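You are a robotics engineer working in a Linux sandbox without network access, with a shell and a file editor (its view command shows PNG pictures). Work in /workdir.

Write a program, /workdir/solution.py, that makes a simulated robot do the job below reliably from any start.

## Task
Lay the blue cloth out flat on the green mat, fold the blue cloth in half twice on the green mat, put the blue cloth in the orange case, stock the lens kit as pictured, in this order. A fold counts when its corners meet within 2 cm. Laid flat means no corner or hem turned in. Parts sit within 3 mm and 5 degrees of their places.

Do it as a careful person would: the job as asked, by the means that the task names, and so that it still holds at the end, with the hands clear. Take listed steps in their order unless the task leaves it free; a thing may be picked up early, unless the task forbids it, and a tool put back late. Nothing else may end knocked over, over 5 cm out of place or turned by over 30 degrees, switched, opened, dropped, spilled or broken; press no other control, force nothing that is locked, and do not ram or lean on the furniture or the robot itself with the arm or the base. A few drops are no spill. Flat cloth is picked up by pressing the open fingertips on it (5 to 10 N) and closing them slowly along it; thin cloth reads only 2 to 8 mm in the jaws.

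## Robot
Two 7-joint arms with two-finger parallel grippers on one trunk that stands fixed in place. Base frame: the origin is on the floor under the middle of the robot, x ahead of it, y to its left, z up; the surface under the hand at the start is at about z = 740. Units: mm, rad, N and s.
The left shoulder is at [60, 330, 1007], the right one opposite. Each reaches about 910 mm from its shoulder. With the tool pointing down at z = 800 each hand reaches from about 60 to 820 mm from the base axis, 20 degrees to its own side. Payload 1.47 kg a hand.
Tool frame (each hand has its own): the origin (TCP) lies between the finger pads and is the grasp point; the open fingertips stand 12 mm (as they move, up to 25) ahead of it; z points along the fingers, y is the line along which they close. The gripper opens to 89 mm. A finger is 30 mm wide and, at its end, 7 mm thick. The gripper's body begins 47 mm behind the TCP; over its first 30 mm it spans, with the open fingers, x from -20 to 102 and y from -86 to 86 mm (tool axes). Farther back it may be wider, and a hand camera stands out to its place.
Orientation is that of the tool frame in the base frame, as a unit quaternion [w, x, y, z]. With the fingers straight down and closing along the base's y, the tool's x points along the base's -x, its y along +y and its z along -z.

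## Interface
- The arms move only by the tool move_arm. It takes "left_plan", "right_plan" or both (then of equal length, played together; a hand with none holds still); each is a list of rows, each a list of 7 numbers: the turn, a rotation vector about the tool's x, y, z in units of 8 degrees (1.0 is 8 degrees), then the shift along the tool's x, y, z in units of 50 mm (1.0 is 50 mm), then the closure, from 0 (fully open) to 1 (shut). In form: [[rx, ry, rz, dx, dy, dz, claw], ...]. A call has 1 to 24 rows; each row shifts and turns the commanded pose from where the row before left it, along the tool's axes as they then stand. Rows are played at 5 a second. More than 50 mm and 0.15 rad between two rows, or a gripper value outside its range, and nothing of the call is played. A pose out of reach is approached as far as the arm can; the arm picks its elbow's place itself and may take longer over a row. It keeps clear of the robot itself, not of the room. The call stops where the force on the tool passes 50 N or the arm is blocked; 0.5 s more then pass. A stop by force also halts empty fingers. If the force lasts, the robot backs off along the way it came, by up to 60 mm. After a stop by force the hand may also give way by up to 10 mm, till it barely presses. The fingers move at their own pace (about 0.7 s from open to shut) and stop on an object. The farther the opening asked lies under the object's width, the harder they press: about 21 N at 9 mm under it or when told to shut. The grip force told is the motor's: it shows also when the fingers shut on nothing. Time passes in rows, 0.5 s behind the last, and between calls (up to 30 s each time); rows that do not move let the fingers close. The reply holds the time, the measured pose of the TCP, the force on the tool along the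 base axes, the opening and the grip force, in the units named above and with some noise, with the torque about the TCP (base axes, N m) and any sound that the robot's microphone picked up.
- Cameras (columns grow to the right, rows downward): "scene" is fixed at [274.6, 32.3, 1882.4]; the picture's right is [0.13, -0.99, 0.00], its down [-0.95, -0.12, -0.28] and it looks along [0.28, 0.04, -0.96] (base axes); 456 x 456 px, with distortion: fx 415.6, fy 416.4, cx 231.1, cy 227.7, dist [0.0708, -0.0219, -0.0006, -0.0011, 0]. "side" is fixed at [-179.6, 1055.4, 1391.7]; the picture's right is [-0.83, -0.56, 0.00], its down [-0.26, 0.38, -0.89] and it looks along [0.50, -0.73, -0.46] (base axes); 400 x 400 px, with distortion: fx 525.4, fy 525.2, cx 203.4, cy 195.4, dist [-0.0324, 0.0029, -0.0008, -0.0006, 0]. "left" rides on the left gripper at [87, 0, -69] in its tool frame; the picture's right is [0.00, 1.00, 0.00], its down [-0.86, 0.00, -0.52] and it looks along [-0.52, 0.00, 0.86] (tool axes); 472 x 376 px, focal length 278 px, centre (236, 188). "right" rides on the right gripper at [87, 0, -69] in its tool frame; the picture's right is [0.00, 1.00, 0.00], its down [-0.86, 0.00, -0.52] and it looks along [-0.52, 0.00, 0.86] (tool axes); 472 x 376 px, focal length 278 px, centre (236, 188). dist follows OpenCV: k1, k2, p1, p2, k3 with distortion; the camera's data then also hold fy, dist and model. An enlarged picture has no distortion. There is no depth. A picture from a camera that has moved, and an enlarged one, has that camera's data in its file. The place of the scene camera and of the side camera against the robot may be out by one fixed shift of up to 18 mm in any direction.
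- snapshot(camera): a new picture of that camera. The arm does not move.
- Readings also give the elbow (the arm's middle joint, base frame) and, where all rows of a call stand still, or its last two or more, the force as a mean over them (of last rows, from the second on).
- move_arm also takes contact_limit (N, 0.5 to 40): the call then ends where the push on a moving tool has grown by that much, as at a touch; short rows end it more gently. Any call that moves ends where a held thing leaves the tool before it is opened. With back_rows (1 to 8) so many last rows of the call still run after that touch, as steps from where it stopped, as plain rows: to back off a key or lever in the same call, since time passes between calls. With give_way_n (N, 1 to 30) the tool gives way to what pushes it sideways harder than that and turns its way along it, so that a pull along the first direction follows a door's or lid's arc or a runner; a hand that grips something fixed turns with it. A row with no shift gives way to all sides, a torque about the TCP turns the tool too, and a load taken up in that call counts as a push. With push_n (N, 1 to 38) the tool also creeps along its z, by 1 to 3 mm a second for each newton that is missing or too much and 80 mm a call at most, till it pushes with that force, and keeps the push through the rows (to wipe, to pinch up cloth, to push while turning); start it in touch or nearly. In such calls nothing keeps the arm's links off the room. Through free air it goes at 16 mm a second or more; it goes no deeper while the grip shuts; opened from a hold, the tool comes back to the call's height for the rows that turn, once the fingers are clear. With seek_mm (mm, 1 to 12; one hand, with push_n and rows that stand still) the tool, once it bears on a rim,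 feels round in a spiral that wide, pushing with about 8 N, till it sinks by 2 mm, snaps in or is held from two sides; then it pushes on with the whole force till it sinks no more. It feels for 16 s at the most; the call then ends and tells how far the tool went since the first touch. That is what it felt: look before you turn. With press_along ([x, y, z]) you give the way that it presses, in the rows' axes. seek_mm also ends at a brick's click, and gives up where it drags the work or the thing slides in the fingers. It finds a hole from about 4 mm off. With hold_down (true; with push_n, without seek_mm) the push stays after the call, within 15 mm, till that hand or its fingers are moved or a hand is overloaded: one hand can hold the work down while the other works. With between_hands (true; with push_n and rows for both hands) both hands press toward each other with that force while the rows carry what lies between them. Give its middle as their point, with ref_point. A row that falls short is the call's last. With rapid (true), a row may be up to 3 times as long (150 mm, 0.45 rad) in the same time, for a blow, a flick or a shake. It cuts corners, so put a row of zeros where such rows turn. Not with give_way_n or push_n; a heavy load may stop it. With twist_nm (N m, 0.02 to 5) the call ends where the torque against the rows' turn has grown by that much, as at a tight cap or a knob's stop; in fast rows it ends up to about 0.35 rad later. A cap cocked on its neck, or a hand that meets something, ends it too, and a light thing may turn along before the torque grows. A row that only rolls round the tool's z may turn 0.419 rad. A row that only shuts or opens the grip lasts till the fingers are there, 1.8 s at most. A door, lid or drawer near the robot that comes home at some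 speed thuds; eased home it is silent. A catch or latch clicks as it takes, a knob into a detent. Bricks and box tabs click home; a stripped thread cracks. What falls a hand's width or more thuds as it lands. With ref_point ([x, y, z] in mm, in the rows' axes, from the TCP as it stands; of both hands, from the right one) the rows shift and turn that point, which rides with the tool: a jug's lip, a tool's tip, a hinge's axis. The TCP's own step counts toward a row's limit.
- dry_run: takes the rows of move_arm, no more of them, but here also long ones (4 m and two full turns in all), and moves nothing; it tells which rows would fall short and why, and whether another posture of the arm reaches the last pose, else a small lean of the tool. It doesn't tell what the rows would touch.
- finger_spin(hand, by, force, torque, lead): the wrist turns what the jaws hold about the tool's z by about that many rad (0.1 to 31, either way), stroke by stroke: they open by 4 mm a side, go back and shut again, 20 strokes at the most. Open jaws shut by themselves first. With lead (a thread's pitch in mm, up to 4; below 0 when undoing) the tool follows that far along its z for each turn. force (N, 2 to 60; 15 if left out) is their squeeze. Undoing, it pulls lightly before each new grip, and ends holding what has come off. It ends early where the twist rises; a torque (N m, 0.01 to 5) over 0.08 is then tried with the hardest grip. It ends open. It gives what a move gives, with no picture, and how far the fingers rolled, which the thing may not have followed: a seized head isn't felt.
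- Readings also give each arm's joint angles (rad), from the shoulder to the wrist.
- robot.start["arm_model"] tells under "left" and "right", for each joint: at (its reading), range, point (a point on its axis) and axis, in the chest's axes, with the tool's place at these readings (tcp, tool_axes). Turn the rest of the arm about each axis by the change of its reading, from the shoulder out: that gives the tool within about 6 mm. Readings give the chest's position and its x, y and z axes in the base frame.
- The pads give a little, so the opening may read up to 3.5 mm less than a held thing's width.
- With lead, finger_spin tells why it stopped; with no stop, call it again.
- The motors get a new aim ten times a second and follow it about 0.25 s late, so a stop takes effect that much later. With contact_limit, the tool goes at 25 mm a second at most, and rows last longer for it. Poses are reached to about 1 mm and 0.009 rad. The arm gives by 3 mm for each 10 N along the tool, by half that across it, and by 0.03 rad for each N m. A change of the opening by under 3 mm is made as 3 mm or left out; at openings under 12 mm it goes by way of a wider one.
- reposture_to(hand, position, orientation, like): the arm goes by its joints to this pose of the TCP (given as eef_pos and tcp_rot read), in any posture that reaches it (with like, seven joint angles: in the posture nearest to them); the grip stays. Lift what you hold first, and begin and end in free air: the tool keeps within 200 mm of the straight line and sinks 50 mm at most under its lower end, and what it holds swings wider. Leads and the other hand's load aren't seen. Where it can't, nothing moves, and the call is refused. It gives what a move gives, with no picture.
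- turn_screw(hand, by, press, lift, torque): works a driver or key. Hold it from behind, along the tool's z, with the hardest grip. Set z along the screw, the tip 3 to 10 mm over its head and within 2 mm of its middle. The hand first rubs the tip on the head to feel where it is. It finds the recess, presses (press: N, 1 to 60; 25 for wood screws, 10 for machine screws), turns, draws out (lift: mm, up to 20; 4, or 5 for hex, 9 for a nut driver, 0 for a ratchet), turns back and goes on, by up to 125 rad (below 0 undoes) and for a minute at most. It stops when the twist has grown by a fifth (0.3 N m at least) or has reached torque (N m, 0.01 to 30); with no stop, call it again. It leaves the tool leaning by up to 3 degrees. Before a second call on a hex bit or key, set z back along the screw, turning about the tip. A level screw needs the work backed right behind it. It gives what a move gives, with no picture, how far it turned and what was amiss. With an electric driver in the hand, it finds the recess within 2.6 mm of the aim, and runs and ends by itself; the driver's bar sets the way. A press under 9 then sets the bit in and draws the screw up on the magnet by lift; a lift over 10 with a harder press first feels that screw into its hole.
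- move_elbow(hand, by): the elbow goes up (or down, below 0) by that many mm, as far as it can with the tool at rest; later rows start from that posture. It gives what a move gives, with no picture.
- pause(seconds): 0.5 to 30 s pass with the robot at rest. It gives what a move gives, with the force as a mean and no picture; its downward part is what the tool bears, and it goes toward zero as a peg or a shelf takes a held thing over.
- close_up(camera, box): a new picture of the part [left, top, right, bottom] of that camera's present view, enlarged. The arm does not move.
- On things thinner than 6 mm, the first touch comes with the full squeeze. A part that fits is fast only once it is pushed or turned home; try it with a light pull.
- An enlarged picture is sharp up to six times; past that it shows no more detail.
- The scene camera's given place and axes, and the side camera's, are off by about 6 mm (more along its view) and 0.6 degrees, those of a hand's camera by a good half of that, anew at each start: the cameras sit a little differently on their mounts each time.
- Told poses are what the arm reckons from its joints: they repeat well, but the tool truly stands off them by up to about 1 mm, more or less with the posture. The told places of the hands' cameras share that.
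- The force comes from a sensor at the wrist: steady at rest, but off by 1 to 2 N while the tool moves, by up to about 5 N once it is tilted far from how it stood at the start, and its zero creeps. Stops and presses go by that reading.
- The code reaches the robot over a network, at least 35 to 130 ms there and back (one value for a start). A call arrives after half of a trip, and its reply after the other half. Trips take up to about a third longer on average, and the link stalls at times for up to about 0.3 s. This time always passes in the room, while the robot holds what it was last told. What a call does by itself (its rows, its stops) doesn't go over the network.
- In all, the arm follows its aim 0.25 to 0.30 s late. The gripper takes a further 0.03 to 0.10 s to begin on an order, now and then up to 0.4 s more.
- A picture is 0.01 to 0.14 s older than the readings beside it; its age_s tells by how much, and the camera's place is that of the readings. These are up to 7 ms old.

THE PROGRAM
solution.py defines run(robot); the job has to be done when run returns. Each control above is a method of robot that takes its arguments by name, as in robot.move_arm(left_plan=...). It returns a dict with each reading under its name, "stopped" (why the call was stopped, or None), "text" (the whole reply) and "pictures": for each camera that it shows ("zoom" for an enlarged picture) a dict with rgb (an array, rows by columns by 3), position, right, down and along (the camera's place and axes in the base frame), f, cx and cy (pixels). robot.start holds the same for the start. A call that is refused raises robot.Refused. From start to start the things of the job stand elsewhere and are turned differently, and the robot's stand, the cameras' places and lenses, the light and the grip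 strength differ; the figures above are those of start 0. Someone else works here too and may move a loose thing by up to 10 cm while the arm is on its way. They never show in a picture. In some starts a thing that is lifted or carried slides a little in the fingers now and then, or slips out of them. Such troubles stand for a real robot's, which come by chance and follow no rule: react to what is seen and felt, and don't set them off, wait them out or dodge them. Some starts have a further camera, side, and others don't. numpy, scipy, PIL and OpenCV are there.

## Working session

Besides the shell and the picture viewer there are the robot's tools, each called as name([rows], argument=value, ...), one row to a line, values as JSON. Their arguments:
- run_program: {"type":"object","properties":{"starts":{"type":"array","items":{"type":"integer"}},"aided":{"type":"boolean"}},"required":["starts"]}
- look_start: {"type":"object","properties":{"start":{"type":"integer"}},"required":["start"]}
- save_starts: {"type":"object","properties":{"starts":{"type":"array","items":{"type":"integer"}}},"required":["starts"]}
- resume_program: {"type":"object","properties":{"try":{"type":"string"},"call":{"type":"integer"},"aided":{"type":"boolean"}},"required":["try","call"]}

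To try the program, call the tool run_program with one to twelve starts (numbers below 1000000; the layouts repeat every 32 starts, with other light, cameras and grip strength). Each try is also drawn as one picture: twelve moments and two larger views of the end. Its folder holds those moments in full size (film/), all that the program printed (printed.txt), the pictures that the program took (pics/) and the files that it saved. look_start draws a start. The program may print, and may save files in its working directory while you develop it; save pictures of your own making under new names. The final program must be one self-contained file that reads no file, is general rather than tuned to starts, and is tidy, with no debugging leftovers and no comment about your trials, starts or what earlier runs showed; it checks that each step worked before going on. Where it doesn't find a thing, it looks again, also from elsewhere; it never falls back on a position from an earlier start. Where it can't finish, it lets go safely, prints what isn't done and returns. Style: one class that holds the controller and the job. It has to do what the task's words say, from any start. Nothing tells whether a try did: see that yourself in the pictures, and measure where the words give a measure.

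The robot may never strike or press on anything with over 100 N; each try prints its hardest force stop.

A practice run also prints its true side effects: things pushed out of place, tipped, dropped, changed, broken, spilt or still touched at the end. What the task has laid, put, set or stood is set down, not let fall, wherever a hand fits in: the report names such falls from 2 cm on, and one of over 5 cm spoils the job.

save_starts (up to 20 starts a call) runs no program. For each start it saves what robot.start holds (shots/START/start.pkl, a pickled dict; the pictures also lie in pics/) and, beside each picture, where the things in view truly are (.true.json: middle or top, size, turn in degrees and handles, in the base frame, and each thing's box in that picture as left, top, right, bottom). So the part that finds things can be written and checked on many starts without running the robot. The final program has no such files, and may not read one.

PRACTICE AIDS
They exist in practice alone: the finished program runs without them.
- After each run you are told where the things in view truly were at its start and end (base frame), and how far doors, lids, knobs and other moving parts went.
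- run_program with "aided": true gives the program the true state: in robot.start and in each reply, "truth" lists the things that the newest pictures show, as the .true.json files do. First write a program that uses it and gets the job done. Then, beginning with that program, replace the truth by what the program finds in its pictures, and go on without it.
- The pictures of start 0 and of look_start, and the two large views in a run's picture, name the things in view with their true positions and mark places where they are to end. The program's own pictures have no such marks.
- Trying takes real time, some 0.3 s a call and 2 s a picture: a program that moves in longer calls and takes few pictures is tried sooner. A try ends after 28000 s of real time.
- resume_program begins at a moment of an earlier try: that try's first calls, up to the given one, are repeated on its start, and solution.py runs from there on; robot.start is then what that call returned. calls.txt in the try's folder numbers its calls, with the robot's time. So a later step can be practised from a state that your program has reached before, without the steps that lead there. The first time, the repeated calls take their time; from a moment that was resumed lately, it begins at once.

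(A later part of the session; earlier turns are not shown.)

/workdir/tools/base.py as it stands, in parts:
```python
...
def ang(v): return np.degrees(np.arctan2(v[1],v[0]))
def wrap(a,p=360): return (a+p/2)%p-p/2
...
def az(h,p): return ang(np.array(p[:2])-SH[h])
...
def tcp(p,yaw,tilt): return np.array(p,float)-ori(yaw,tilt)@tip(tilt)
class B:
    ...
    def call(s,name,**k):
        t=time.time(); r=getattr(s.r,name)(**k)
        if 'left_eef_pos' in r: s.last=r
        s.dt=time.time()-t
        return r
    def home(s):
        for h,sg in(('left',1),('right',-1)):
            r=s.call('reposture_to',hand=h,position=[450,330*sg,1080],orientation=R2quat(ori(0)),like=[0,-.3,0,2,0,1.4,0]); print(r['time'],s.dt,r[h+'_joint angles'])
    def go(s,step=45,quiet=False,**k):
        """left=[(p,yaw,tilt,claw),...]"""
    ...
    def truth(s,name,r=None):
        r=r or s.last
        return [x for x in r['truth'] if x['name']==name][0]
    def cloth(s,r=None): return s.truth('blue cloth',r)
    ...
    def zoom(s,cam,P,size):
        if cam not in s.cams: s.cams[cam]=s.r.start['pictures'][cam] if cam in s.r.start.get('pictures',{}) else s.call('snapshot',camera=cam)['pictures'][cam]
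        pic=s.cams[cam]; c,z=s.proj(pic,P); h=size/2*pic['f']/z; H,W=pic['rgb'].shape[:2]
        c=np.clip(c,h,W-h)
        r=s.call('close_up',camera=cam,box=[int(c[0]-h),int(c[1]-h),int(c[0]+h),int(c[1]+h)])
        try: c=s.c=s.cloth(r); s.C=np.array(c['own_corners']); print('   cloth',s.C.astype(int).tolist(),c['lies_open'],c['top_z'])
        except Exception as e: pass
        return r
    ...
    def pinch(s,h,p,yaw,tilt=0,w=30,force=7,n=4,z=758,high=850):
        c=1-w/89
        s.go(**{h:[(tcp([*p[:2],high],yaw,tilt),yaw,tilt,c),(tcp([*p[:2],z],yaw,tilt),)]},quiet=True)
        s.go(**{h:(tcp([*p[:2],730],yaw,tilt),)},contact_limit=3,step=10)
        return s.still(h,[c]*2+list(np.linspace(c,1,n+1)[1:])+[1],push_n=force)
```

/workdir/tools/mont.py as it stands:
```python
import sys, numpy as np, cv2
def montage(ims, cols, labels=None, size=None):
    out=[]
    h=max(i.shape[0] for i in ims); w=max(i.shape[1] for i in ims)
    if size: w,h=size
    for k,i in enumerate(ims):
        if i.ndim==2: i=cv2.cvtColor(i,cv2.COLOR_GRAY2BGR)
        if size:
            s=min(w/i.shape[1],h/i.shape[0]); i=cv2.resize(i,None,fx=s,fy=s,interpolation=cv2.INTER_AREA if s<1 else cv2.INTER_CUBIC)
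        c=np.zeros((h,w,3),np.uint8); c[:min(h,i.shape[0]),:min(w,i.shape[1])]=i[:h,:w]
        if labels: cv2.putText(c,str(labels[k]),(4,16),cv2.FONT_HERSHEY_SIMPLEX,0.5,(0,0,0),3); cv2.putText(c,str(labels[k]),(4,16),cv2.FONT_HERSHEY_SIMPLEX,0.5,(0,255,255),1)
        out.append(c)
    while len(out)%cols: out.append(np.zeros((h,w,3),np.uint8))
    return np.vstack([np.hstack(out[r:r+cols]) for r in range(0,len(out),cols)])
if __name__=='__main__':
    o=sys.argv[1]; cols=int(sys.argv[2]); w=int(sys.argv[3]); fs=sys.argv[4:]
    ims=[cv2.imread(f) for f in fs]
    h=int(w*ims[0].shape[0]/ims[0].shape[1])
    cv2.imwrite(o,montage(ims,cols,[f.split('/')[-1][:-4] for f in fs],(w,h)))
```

run_program(starts=[0,1,3,6], aided=true)

```text
start 0: the program ran to its end; ended at 33 s after 15 calls; force stops 0; side effects: none; picture: runs/006_start0/film.png
truly, at the start (base frame, mm): blue cloth middle [642.0, 220.0, 762.0], its own corners [[654.0, 307.0, 742.0], [592.0, 231.0, 741.0], [580.0, 141.0, 741.0], [684.0, 220.0, 741.0]], 19% lying open; green mat top [675.0, 55.0, 740.0], turned 90.0 degrees; orange case top [632.0, -132.0, 744.0], turned 87.0 degrees; lens kit case middle [629.0, -170.0, 754.0], turned -93.0 degrees; lens fluid bottle middle [407.0, -216.0, 778.0], turned -12.0 degrees; swab tube middle [437.0, -364.0, 781.0], turned 64.0 degrees; tissue pot middle [460.0, -151.0, 763.0], turned -72.0 degrees; pen torch middle [444.0, -263.0, 772.0], turned -169.0 degrees; pocket microscope middle [520.0, -369.0, 764.0], turned -96.0 degrees; leaflet middle [883.0, -145.0, 873.0], turned -87.0 degrees; guide frame middle [585.0, -670.0, 745.0], turned -94.0 degrees
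truly, at the end (base frame, mm): blue cloth middle [642.0, 219.0, 759.0], its own corners [[654.0, 307.0, 741.0], [592.0, 231.0, 741.0], [585.0, 143.0, 741.0], [684.0, 220.0, 741.0]], 20% lying open; green mat top [675.0, 55.0, 740.0], turned 90.0 degrees; orange case top [632.0, -132.0, 744.0], turned 87.0 degrees; lens kit case middle [629.0, -170.0, 754.0], turned -93.0 degrees; lens fluid bottle middle [407.0, -216.0, 778.0], turned -12.0 degrees; swab tube middle [437.0, -364.0, 781.0], turned 64.0 degrees; tissue pot middle [460.0, -151.0, 763.0], turned -72.0 degrees; pen torch middle [444.0, -263.0, 772.0], turned -169.0 degrees; pocket microscope middle [520.0, -369.0, 764.0], turned -96.0 degrees; burnt lens middle [735.0, 690.0, 755.0], turned 90.0 degrees; lens coaster middle [735.0, 690.0, 743.0], turned -90.0 degrees; leaflet middle [920.0, 860.0, 883.0], turned -90.0 degrees
3.8 2.1786351203918457 [0.014, -0.302, -0.012, 2.028, -0.002, 1.414, 0.002]
7.6 2.2627077102661133 [0.009, -0.297, -0.007, 2.021, -0.002, 1.422, 0.002]
   cloth [[654, 307, 742], [592, 231, 741], [580, 141, 741], [684, 220, 741]] 0.19 797.0
corner 2 [580. 141. 741.] -38.12518197129573
go 3 t=12.1 r=4 stopped in row 3 (left hand): the force on the tool changed by as much l e[-0.3  0.6 11.9] 0.0 F[-0.1, -0.5, 1.5] w29.4
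still t=19.5 r=16 None [595.7, 160.2, 765.8] [-0.7, -0.3, 6.8] w 0.0 5.9 
go 14 t=23.1 r=3  l e[-0.7 -1.3 -4.4] 0.4 F[0.6, 0.2, -0.4] w0.0
   cloth [[654, 307, 741], [592, 231, 741], [585, 143, 741], [684, 220, 741]] 0.2 796.0
go 20 t=29.4 r=3  l e[ 1.  -1.2  0.4] 0.2 F[0.5, -0.3, -0.1] w0.0
   cloth [[654, 307, 741], [592, 231, 741], [585, 143, 741], [684, 220, 741]] 0.2 796.0
   cloth [[654, 307, 741], [592, 231, 741], [585, 143, 741], [684, 220, 741]] 0.2 796.0
[-0.246, 0.459, -0.302, 1.862, 0.18, 0.848, 0.929]
go 12 t=32.8 r=2  r e[-0.3  0.7 -0.1] 0.1 F[-0.1, 0.2, -0.4] w88.7
[0.468, 0.325, 0.476, 1.621, -0.36, 0.738, 0.393]

start 1: the program ran to its end; ended at 29 s after 15 calls; force stops 0; side effects: none; picture: runs/006_start1/film.png
truly, at the start (base frame, mm): blue cloth middle [667.0, 159.0, 758.0], its own corners [[616.0, 245.0, 743.0], [616.0, 148.0, 741.0], [625.0, 71.0, 741.0], [737.0, 159.0, 741.0]], 23% lying open; green mat top [725.0, 55.0, 740.0], turned 90.0 degrees; orange case top [689.0, -176.0, 744.0], turned 11.0 degrees; lens kit case middle [652.0, -183.0, 754.0], turned -169.0 degrees; lens fluid bottle middle [456.0, -77.0, 778.0], turned 133.0 degrees; swab tube middle [435.0, -222.0, 781.0], turned -139.0 degrees; tissue pot middle [466.0, -377.0, 763.0], turned -12.0 degrees; pen torch middle [570.0, -372.0, 772.0], turned -39.0 degrees; pocket microscope middle [450.0, -284.0, 764.0], turned 52.0 degrees
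truly, at the end (base frame, mm): blue cloth middle [666.0, 155.0, 757.0], its own corners [[616.0, 243.0, 743.0], [616.0, 150.0, 741.0], [627.0, 50.0, 741.0], [737.0, 159.0, 741.0]], 24% lying open; green mat top [725.0, 55.0, 740.0], turned 90.0 degrees; orange case top [689.0, -176.0, 744.0], turned 11.0 degrees; lens kit case middle [652.0, -183.0, 754.0], turned -169.0 degrees; lens fluid bottle middle [456.0, -77.0, 778.0], turned 133.0 degrees; swab tube middle [435.0, -222.0, 781.0], turned -139.0 degrees; tissue pot middle [466.0, -377.0, 763.0], turned -12.0 degrees; pen torch middle [570.0, -372.0, 772.0], turned -39.0 degrees; pocket microscope middle [450.0, -284.0, 764.0], turned 52.0 degrees; burnt lens middle [785.0, 690.0, 755.0], turned 90.0 degrees; lens coaster middle [785.0, 690.0, 743.0], turned -90.0 degrees; lens barrel middle [775.0, 860.0, 827.0], turned -90.0 degrees; copper nozzle middle [775.0, 860.0, 875.0], turned -90.0 degrees; scribing head middle [775.0, 860.0, 766.0], turned -90.0 degrees
3.5 1.8939166069030762 [0.031, -0.295, -0.026, 2.018, -0.007, 1.422, 0.007]
7.1 1.8916196823120117 [0.003, -0.3, -0.002, 2.025, -0.002, 1.415, 0.003]
   cloth [[616, 245, 743], [616, 148, 741], [625, 71, 741], [737, 159, 741]] 0.23 796.0
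corner 2 [625.  71. 741.] -25.513870427534243
go 3 t=11.9 r=4 stopped in row 3 (left hand): the force on the tool changed by as much l e[ 0.8 -0.1 11.7] 0.2 F[0.5, -0.4, 1.1] w29.6
still t=14.3 r=6 None [638.0, 94.5, 765.2] [0.2, 1.5, 7.3] w 0.0 20.0 
go 15 t=18.1 r=3  l e[ 0.9  2.7 -5.4] 0.6 F[0.2, -0.1, -0.1] w0.0
   cloth [[616, 243, 743], [616, 150, 741], [627, 50, 741], [737, 159, 741]] 0.24 796.0
go 19 t=25.0 r=3  l e[ 2.  -2.5  0.2] 0.6 F[0.2, -0.3, 0.2] w0.0
   cloth [[616, 243, 743], [616, 150, 741], [627, 50, 741], [737, 159, 741]] 0.24 796.0
   cloth [[616, 243, 743], [616, 150, 741], [627, 50, 741], [737, 159, 741]] 0.24 796.0
[-0.251, 0.457, -0.295, 1.866, 0.187, 0.845, 0.927]
go 12 t=29.0 r=2  r e[ 0.2 -1.4  0.4] 0.1 F[-1.2, -0.1, -0.1] w88.9
[0.461, 0.319, 0.48, 1.63, -0.361, 0.733, 0.394]

start 3: the program ran to its end; ended at 32 s after 15 calls; force stops 0; side effects: none; picture: runs/006_start3/film.png
truly, at the start (base frame, mm): blue cloth middle [603.0, 183.0, 760.0], its own corners [[572.0, 281.0, 741.0], [543.0, 202.0, 748.0], [561.0, 60.0, 741.0], [706.0, 171.0, 741.0]], 28% lying open; green mat top [675.0, 5.0, 740.0], turned 90.0 degrees; orange case top [629.0, -233.0, 744.0], turned -76.0 degrees; lens kit case middle [620.0, -196.0, 754.0], turned 104.0 degrees; lens fluid bottle middle [422.0, -195.0, 778.0], turned -108.0 degrees; swab tube middle [456.0, -56.0, 781.0], turned 177.0 degrees; tissue pot middle [485.0, -434.0, 763.0], turned 15.0 degrees; pen torch middle [434.0, -254.0, 772.0], turned -166.0 degrees; pocket microscope middle [389.0, -382.0, 764.0], turned 64.0 degrees; leaflet middle [871.0, -247.0, 873.0], turned -88.0 degrees
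truly, at the end (base frame, mm): blue cloth middle [604.0, 182.0, 759.0], its own corners [[571.0, 282.0, 741.0], [543.0, 202.0, 748.0], [562.0, 61.0, 741.0], [706.0, 171.0, 741.0]], 28% lying open; green mat top [675.0, 5.0, 740.0], turned 90.0 degrees; orange case top [629.0, -233.0, 744.0], turned -76.0 degrees; lens kit case middle [620.0, -196.0, 754.0], turned 104.0 degrees; lens fluid bottle middle [422.0, -195.0, 778.0], turned -108.0 degrees; swab tube middle [456.0, -56.0, 781.0], turned 177.0 degrees; tissue pot middle [485.0, -434.0, 763.0], turned 15.0 degrees; pen torch middle [434.0, -254.0, 772.0], turned -166.0 degrees; pocket microscope middle [389.0, -382.0, 764.0], turned 64.0 degrees; burnt lens middle [735.0, 640.0, 755.0], turned 90.0 degrees; lens coaster middle [735.0, 640.0, 743.0], turned -90.0 degrees; lens barrel middle [725.0, 810.0, 827.0], turned -90.0 degrees; copper nozzle middle [725.0, 810.0, 875.0], turned -90.0 degrees; scribing head middle [725.0, 810.0, 766.0], turned -90.0 degrees; leaflet middle [919.0, 810.0, 883.0], turned -90.0 degrees
3.8 2.054018259048462 [0.03, -0.302, -0.028, 2.025, -0.005, 1.415, 0.005]
7.3 2.0282833576202393 [0.0, -0.3, 0.0, 2.025, 0.003, 1.415, 0.0]
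   cloth [[572, 281, 741], [543, 202, 748], [561, 60, 741], [706, 171, 741]] 0.28 806.0
corner 2 [561.  60. 741.] -18.853158764419142
go 3 t=11.8 r=2 stopped in row 3 (left hand): the force on the tool changed by as much l e[-0.2  0.2 10.9] 0.0 F[0.0, -0.1, 0.7] w30.0
still t=19.1 r=13 None [570.3, 83.0, 765.0] [0.0, 1.3, 7.2] w 0.0 10.6 
go 14 t=22.7 r=3  l e[ 1.7 -1.6 -4. ] 0.7 F[-0.5, -0.3, 0.5] w0.0
   cloth [[571, 282, 741], [543, 202, 748], [562, 61, 741], [706, 171, 741]] 0.28 805.0
go 20 t=29.0 r=3  l e[ 1.  -1.2 -0.9] 0.4 F[-0.1, 0.1, -0.1] w0.0
   cloth [[571, 282, 741], [543, 202, 748], [562, 61, 741], [706, 171, 741]] 0.28 805.0
   cloth [[571, 282, 741], [543, 202, 748], [562, 61, 741], [706, 171, 741]] 0.28 805.0
[-0.199, 0.386, -0.255, 1.972, 0.14, 0.801, 1.037]
go 11 t=32.0 r=2  r e[-0.5  1.5 -0.7] 0.2 F[-0.2, 0.8, 0.5] w88.8
[0.384, 0.183, 0.468, 1.799, -0.239, 0.672, 0.274]

start 6: the program ran to its end; ended at 34 s after 15 calls; force stops 0; side effects: none; picture: runs/006_start6/film.png
truly, at the start (base frame, mm): blue cloth middle [643.0, 160.0, 762.0], its own corners [[657.0, 243.0, 746.0], [606.0, 171.0, 741.0], [593.0, 72.0, 741.0], [700.0, 153.0, 743.0]], 21% lying open; green mat top [725.0, 5.0, 740.0], turned 90.0 degrees; orange case top [700.0, -164.0, 744.0], turned 95.0 degrees; lens kit case middle [703.0, -202.0, 754.0], turned -85.0 degrees; lens fluid bottle middle [510.0, -47.0, 778.0], turned 46.0 degrees; swab tube middle [488.0, -206.0, 781.0], turned -158.0 degrees; tissue pot middle [439.0, 11.0, 763.0], turned -132.0 degrees; pen torch middle [438.0, -407.0, 772.0], turned 84.0 degrees; pocket microscope middle [523.0, -356.0, 764.0], turned 171.0 degrees
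truly, at the end (base frame, mm): blue cloth middle [642.0, 158.0, 759.0], its own corners [[657.0, 243.0, 746.0], [606.0, 171.0, 741.0], [584.0, 79.0, 741.0], [700.0, 153.0, 743.0]], 23% lying open; green mat top [725.0, 5.0, 740.0], turned 90.0 degrees; orange case top [700.0, -164.0, 744.0], turned 95.0 degrees; lens kit case middle [703.0, -202.0, 754.0], turned -85.0 degrees; lens fluid bottle middle [510.0, -47.0, 778.0], turned 46.0 degrees; swab tube middle [488.0, -206.0, 781.0], turned -158.0 degrees; tissue pot middle [439.0, 11.0, 763.0], turned -132.0 degrees; pen torch middle [438.0, -407.0, 772.0], turned 84.0 degrees; pocket microscope middle [523.0, -356.0, 764.0], turned 171.0 degrees; burnt lens middle [785.0, 640.0, 755.0], turned 90.0 degrees; lens coaster middle [785.0, 640.0, 743.0], turned -90.0 degrees; lens barrel middle [775.0, 810.0, 827.0], turned -90.0 degrees; copper nozzle middle [775.0, 810.0, 875.0], turned -90.0 degrees; scribing head middle [775.0, 810.0, 766.0], turned -90.0 degrees
3.6 2.0216145515441895 [0.031, -0.297, -0.028, 2.021, -0.005, 1.422, 0.009]
7.2 1.9956543445587158 [0.009, -0.298, -0.007, 2.025, -0.003, 1.417, 0.002]
   cloth [[657, 243, 746], [606, 171, 741], [593, 72, 741], [700, 153, 743]] 0.21 816.0
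corner 2 [593.  72. 741.] -29.604450746004936
go 3 t=12.0 r=4 stopped in row 3 (left hand): the force on the tool changed by as much l e[ 0.5  0.3 12.3] 0.1 F[0.1, 0.2, 0.3] w30.0
still t=19.5 r=15 None [607.7, 92.9, 765.7] [0.1, 1.0, 7.0] w 0.0 11.3 
go 14 t=23.1 r=4  l e[ 0.2  2.1 -5.3] 0.6 F[0.2, 0.0, -0.2] w0.0
   cloth [[657, 243, 746], [606, 171, 741], [584, 79, 741], [700, 153, 743]] 0.23 812.0
go 19 t=29.4 r=3  l e[2.5 0.9 0.7] 0.3 F[-0.2, 0.2, 0.1] w0.0
   cloth [[657, 243, 746], [606, 171, 741], [584, 79, 741], [700, 153, 743]] 0.23 812.0
   cloth [[657, 243, 746], [606, 171, 741], [584, 79, 741], [700, 153, 743]] 0.23 812.0
[-0.18, 0.389, -0.278, 1.965, 0.147, 0.803, 1.031]
go 11 t=33.5 r=2  r e[ 1.3 -1.  -0.1] 0.1 F[-0.1, 0.3, -0.2] w88.9
[0.386, 0.178, 0.457, 1.805, -0.225, 0.663, 0.262]
```

```bash
cd /workdir; python3 tools/mont.py view/a.png 6 320 $(for R in $(ls -d runs/* | tail -4); do ls $R/pics/*.png | tail -n +5; done)
```

```text
(no output)
```

View /workdir/view/a.png

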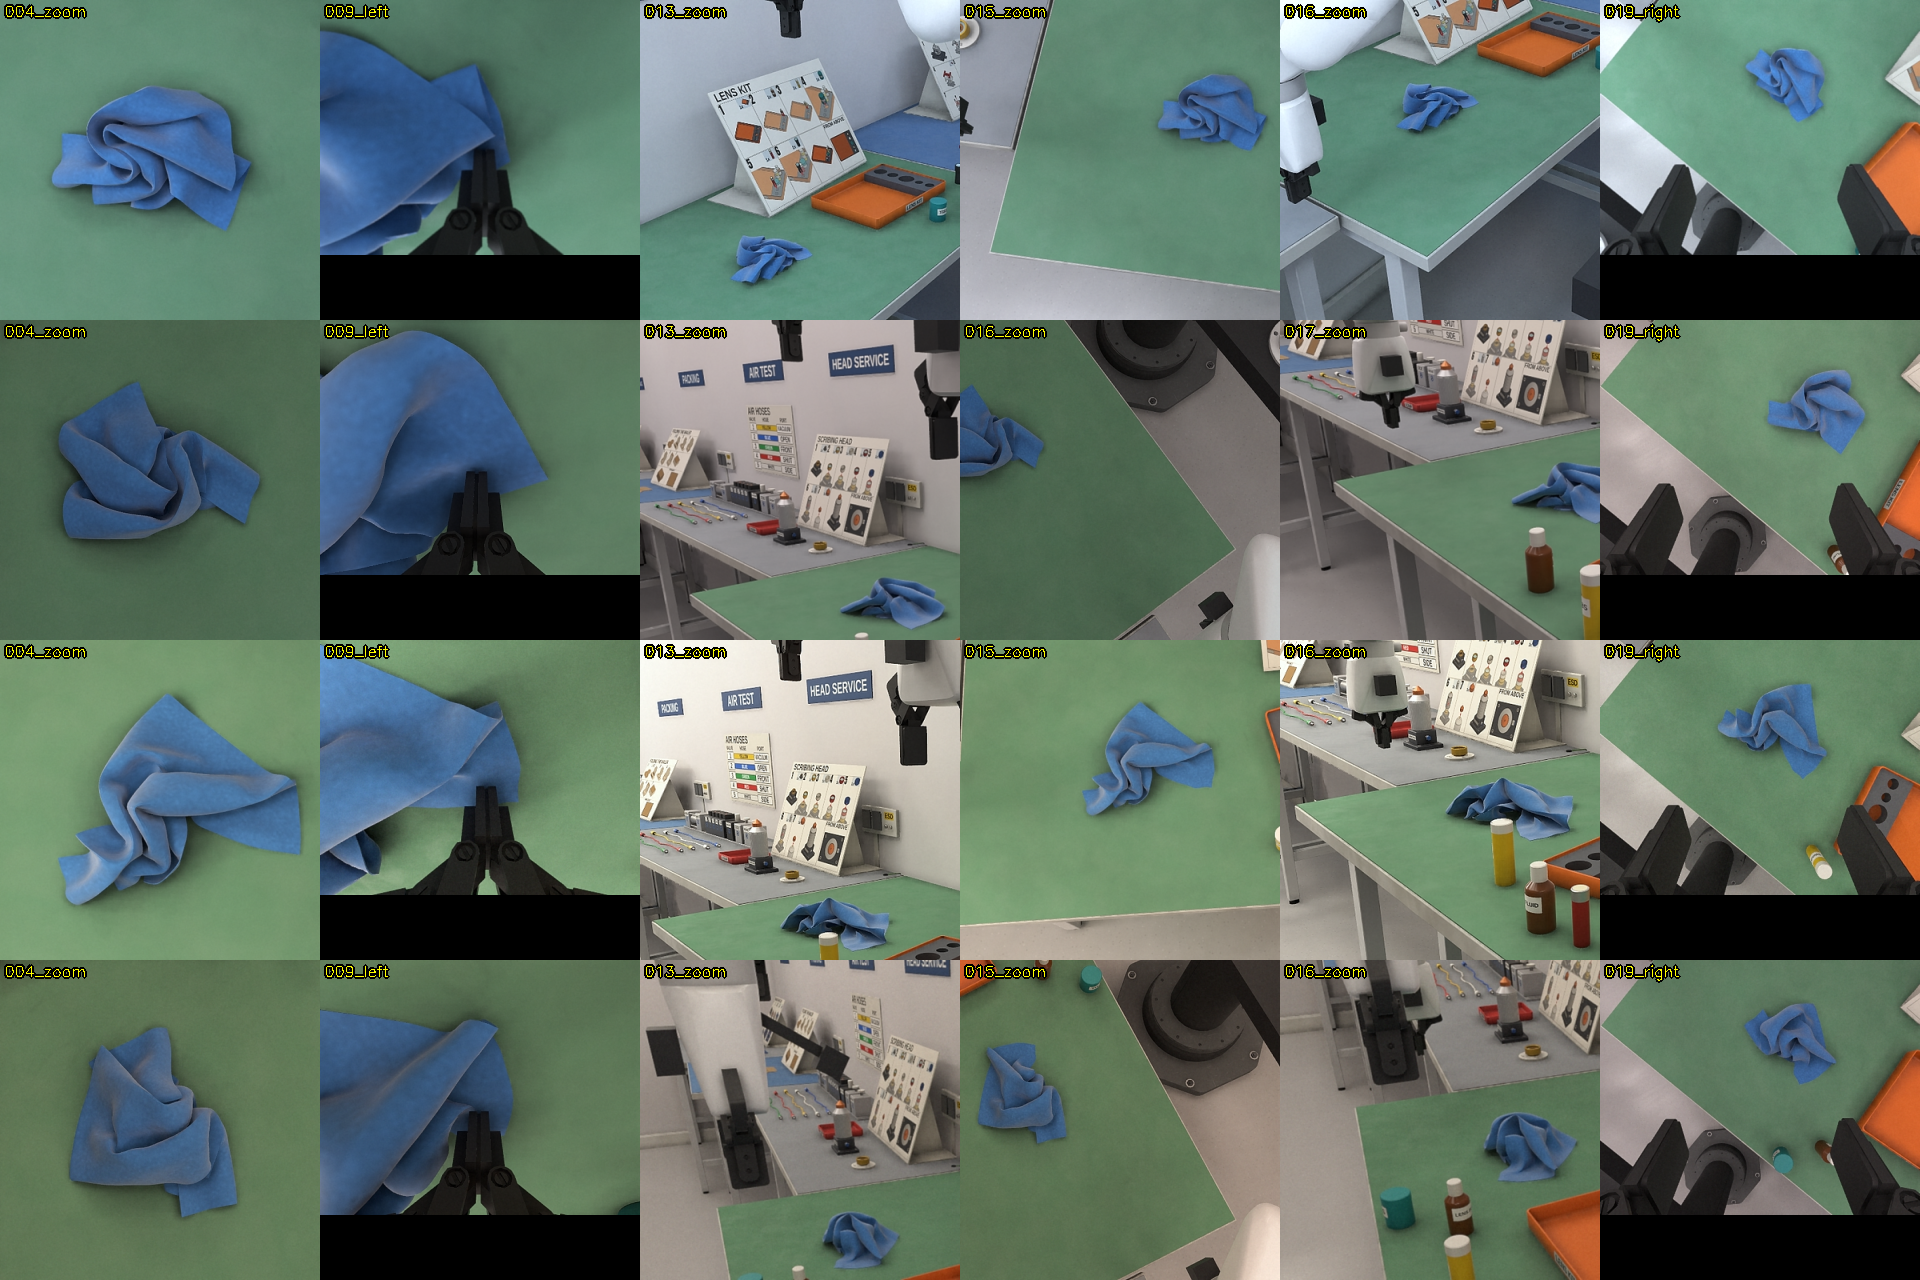

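```bash
cd /workdir; cat > exp.py <<'E'
P={642:(60,35,0,10,7),667:(60,35,90,10,7),650:(89,50,0,14,7),603:(89,45,90,14,7),691:(45,28,0,10,7),560:(45,28,90,10,7),643:(45,28,0,10,10),741:(45,28,0,10,5),614:(60,20,0,10,7),635:(60,35,45,10,7),644:(45,28,0,2,7),685:(60,35,0,2,7)}
def run(robot):
    b=B(robot); b.home()
    mat=np.array(b.truth('green mat',robot.start)['top']); 
    cen=np.array(b.cloth(robot.start)['centre'])
    w,dep,rot,n,f=P[min(P,key=lambda k:abs(k-cen[0]))]
    b.zoom('scene',cen,300)
    C=b.C; d=np.linalg.norm(C[:,:2]-cen[:2],axis=1)-2*(C[:,2]-741); i=np.argmax(d)
    v=cen[:2]-C[i,:2]; v/=np.linalg.norm(v); p=C[i,:2]+dep*v
    yaw=az('left',p)+wrap(ang(v)+90+rot-az('left',p),180)
    print('corner',i,C[i],round(yaw),'w,dep,rot,n,f',w,dep,rot,n,f)
    b.go(left=(tcp([*p,790],yaw,0),yaw,0,1-w/89),quiet=True)
    b.call('snapshot',camera='left')
    r=b.pinch('left',p,yaw,0,w,f,n,high=790)
    b.call('snapshot',camera='left')
    y0=mat[1]+170
    r=b.go(left=[([*p,850],)],step=35)
    if r['left_width']<.5: return
    b.go(left=[([540,y0,1215],0,0)],step=35)
    b.call('pause',seconds=1)
    b.go(left=[([540,y0,1150],),([540,y0+350,830],90,0)],step=30)
    b.zoom('scene',[540,y0+150,760],550)
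E
cat tools/base.py exp.py > solution.py
cat > tools/show.sh <<'E'
#!/bin/bash
# show.sh ncols width nper [skip]: montage of the last run's pictures
cd /workdir; N=$(ls runs | tail -1 | cut -d_ -f1)
python3 - "$N" "$@" <<'P'
import sys,glob,re; sys.path.insert(0,'tools')
from mont import *
N,cols,w,per=sys.argv[1],*map(int,sys.argv[2:5]); pat=sys.argv[5] if len(sys.argv)>5 else ''
ims=[];L=[]
for d in sorted(glob.glob(f'runs/{N}_*'),key=lambda d:int(re.findall(r'start(\d+)',d)[0]) if 'start' in d else 0):
    fs=[f for f in sorted(glob.glob(d+'/pics/*.png')) if not f.split('/')[-1].startswith('000') and re.search(pat,f.split('/')[-1])]
    if per>0: fs=fs[:per]
    if per<0: fs=fs[per:]
    for f in fs: ims.append(cv2.imread(f)); L.append(d.split('_')[-1][5:]+':'+f.split('/')[-1][:-4])
    for k in range(abs(per)-len(fs)): ims.append(np.zeros((9,9,3),np.uint8)); L.append('')
cv2.imwrite('view/a.png',montage(ims,cols,L,(w,w)))
P
E
chmod +x tools/show.sh
```

```text
(no output)
```

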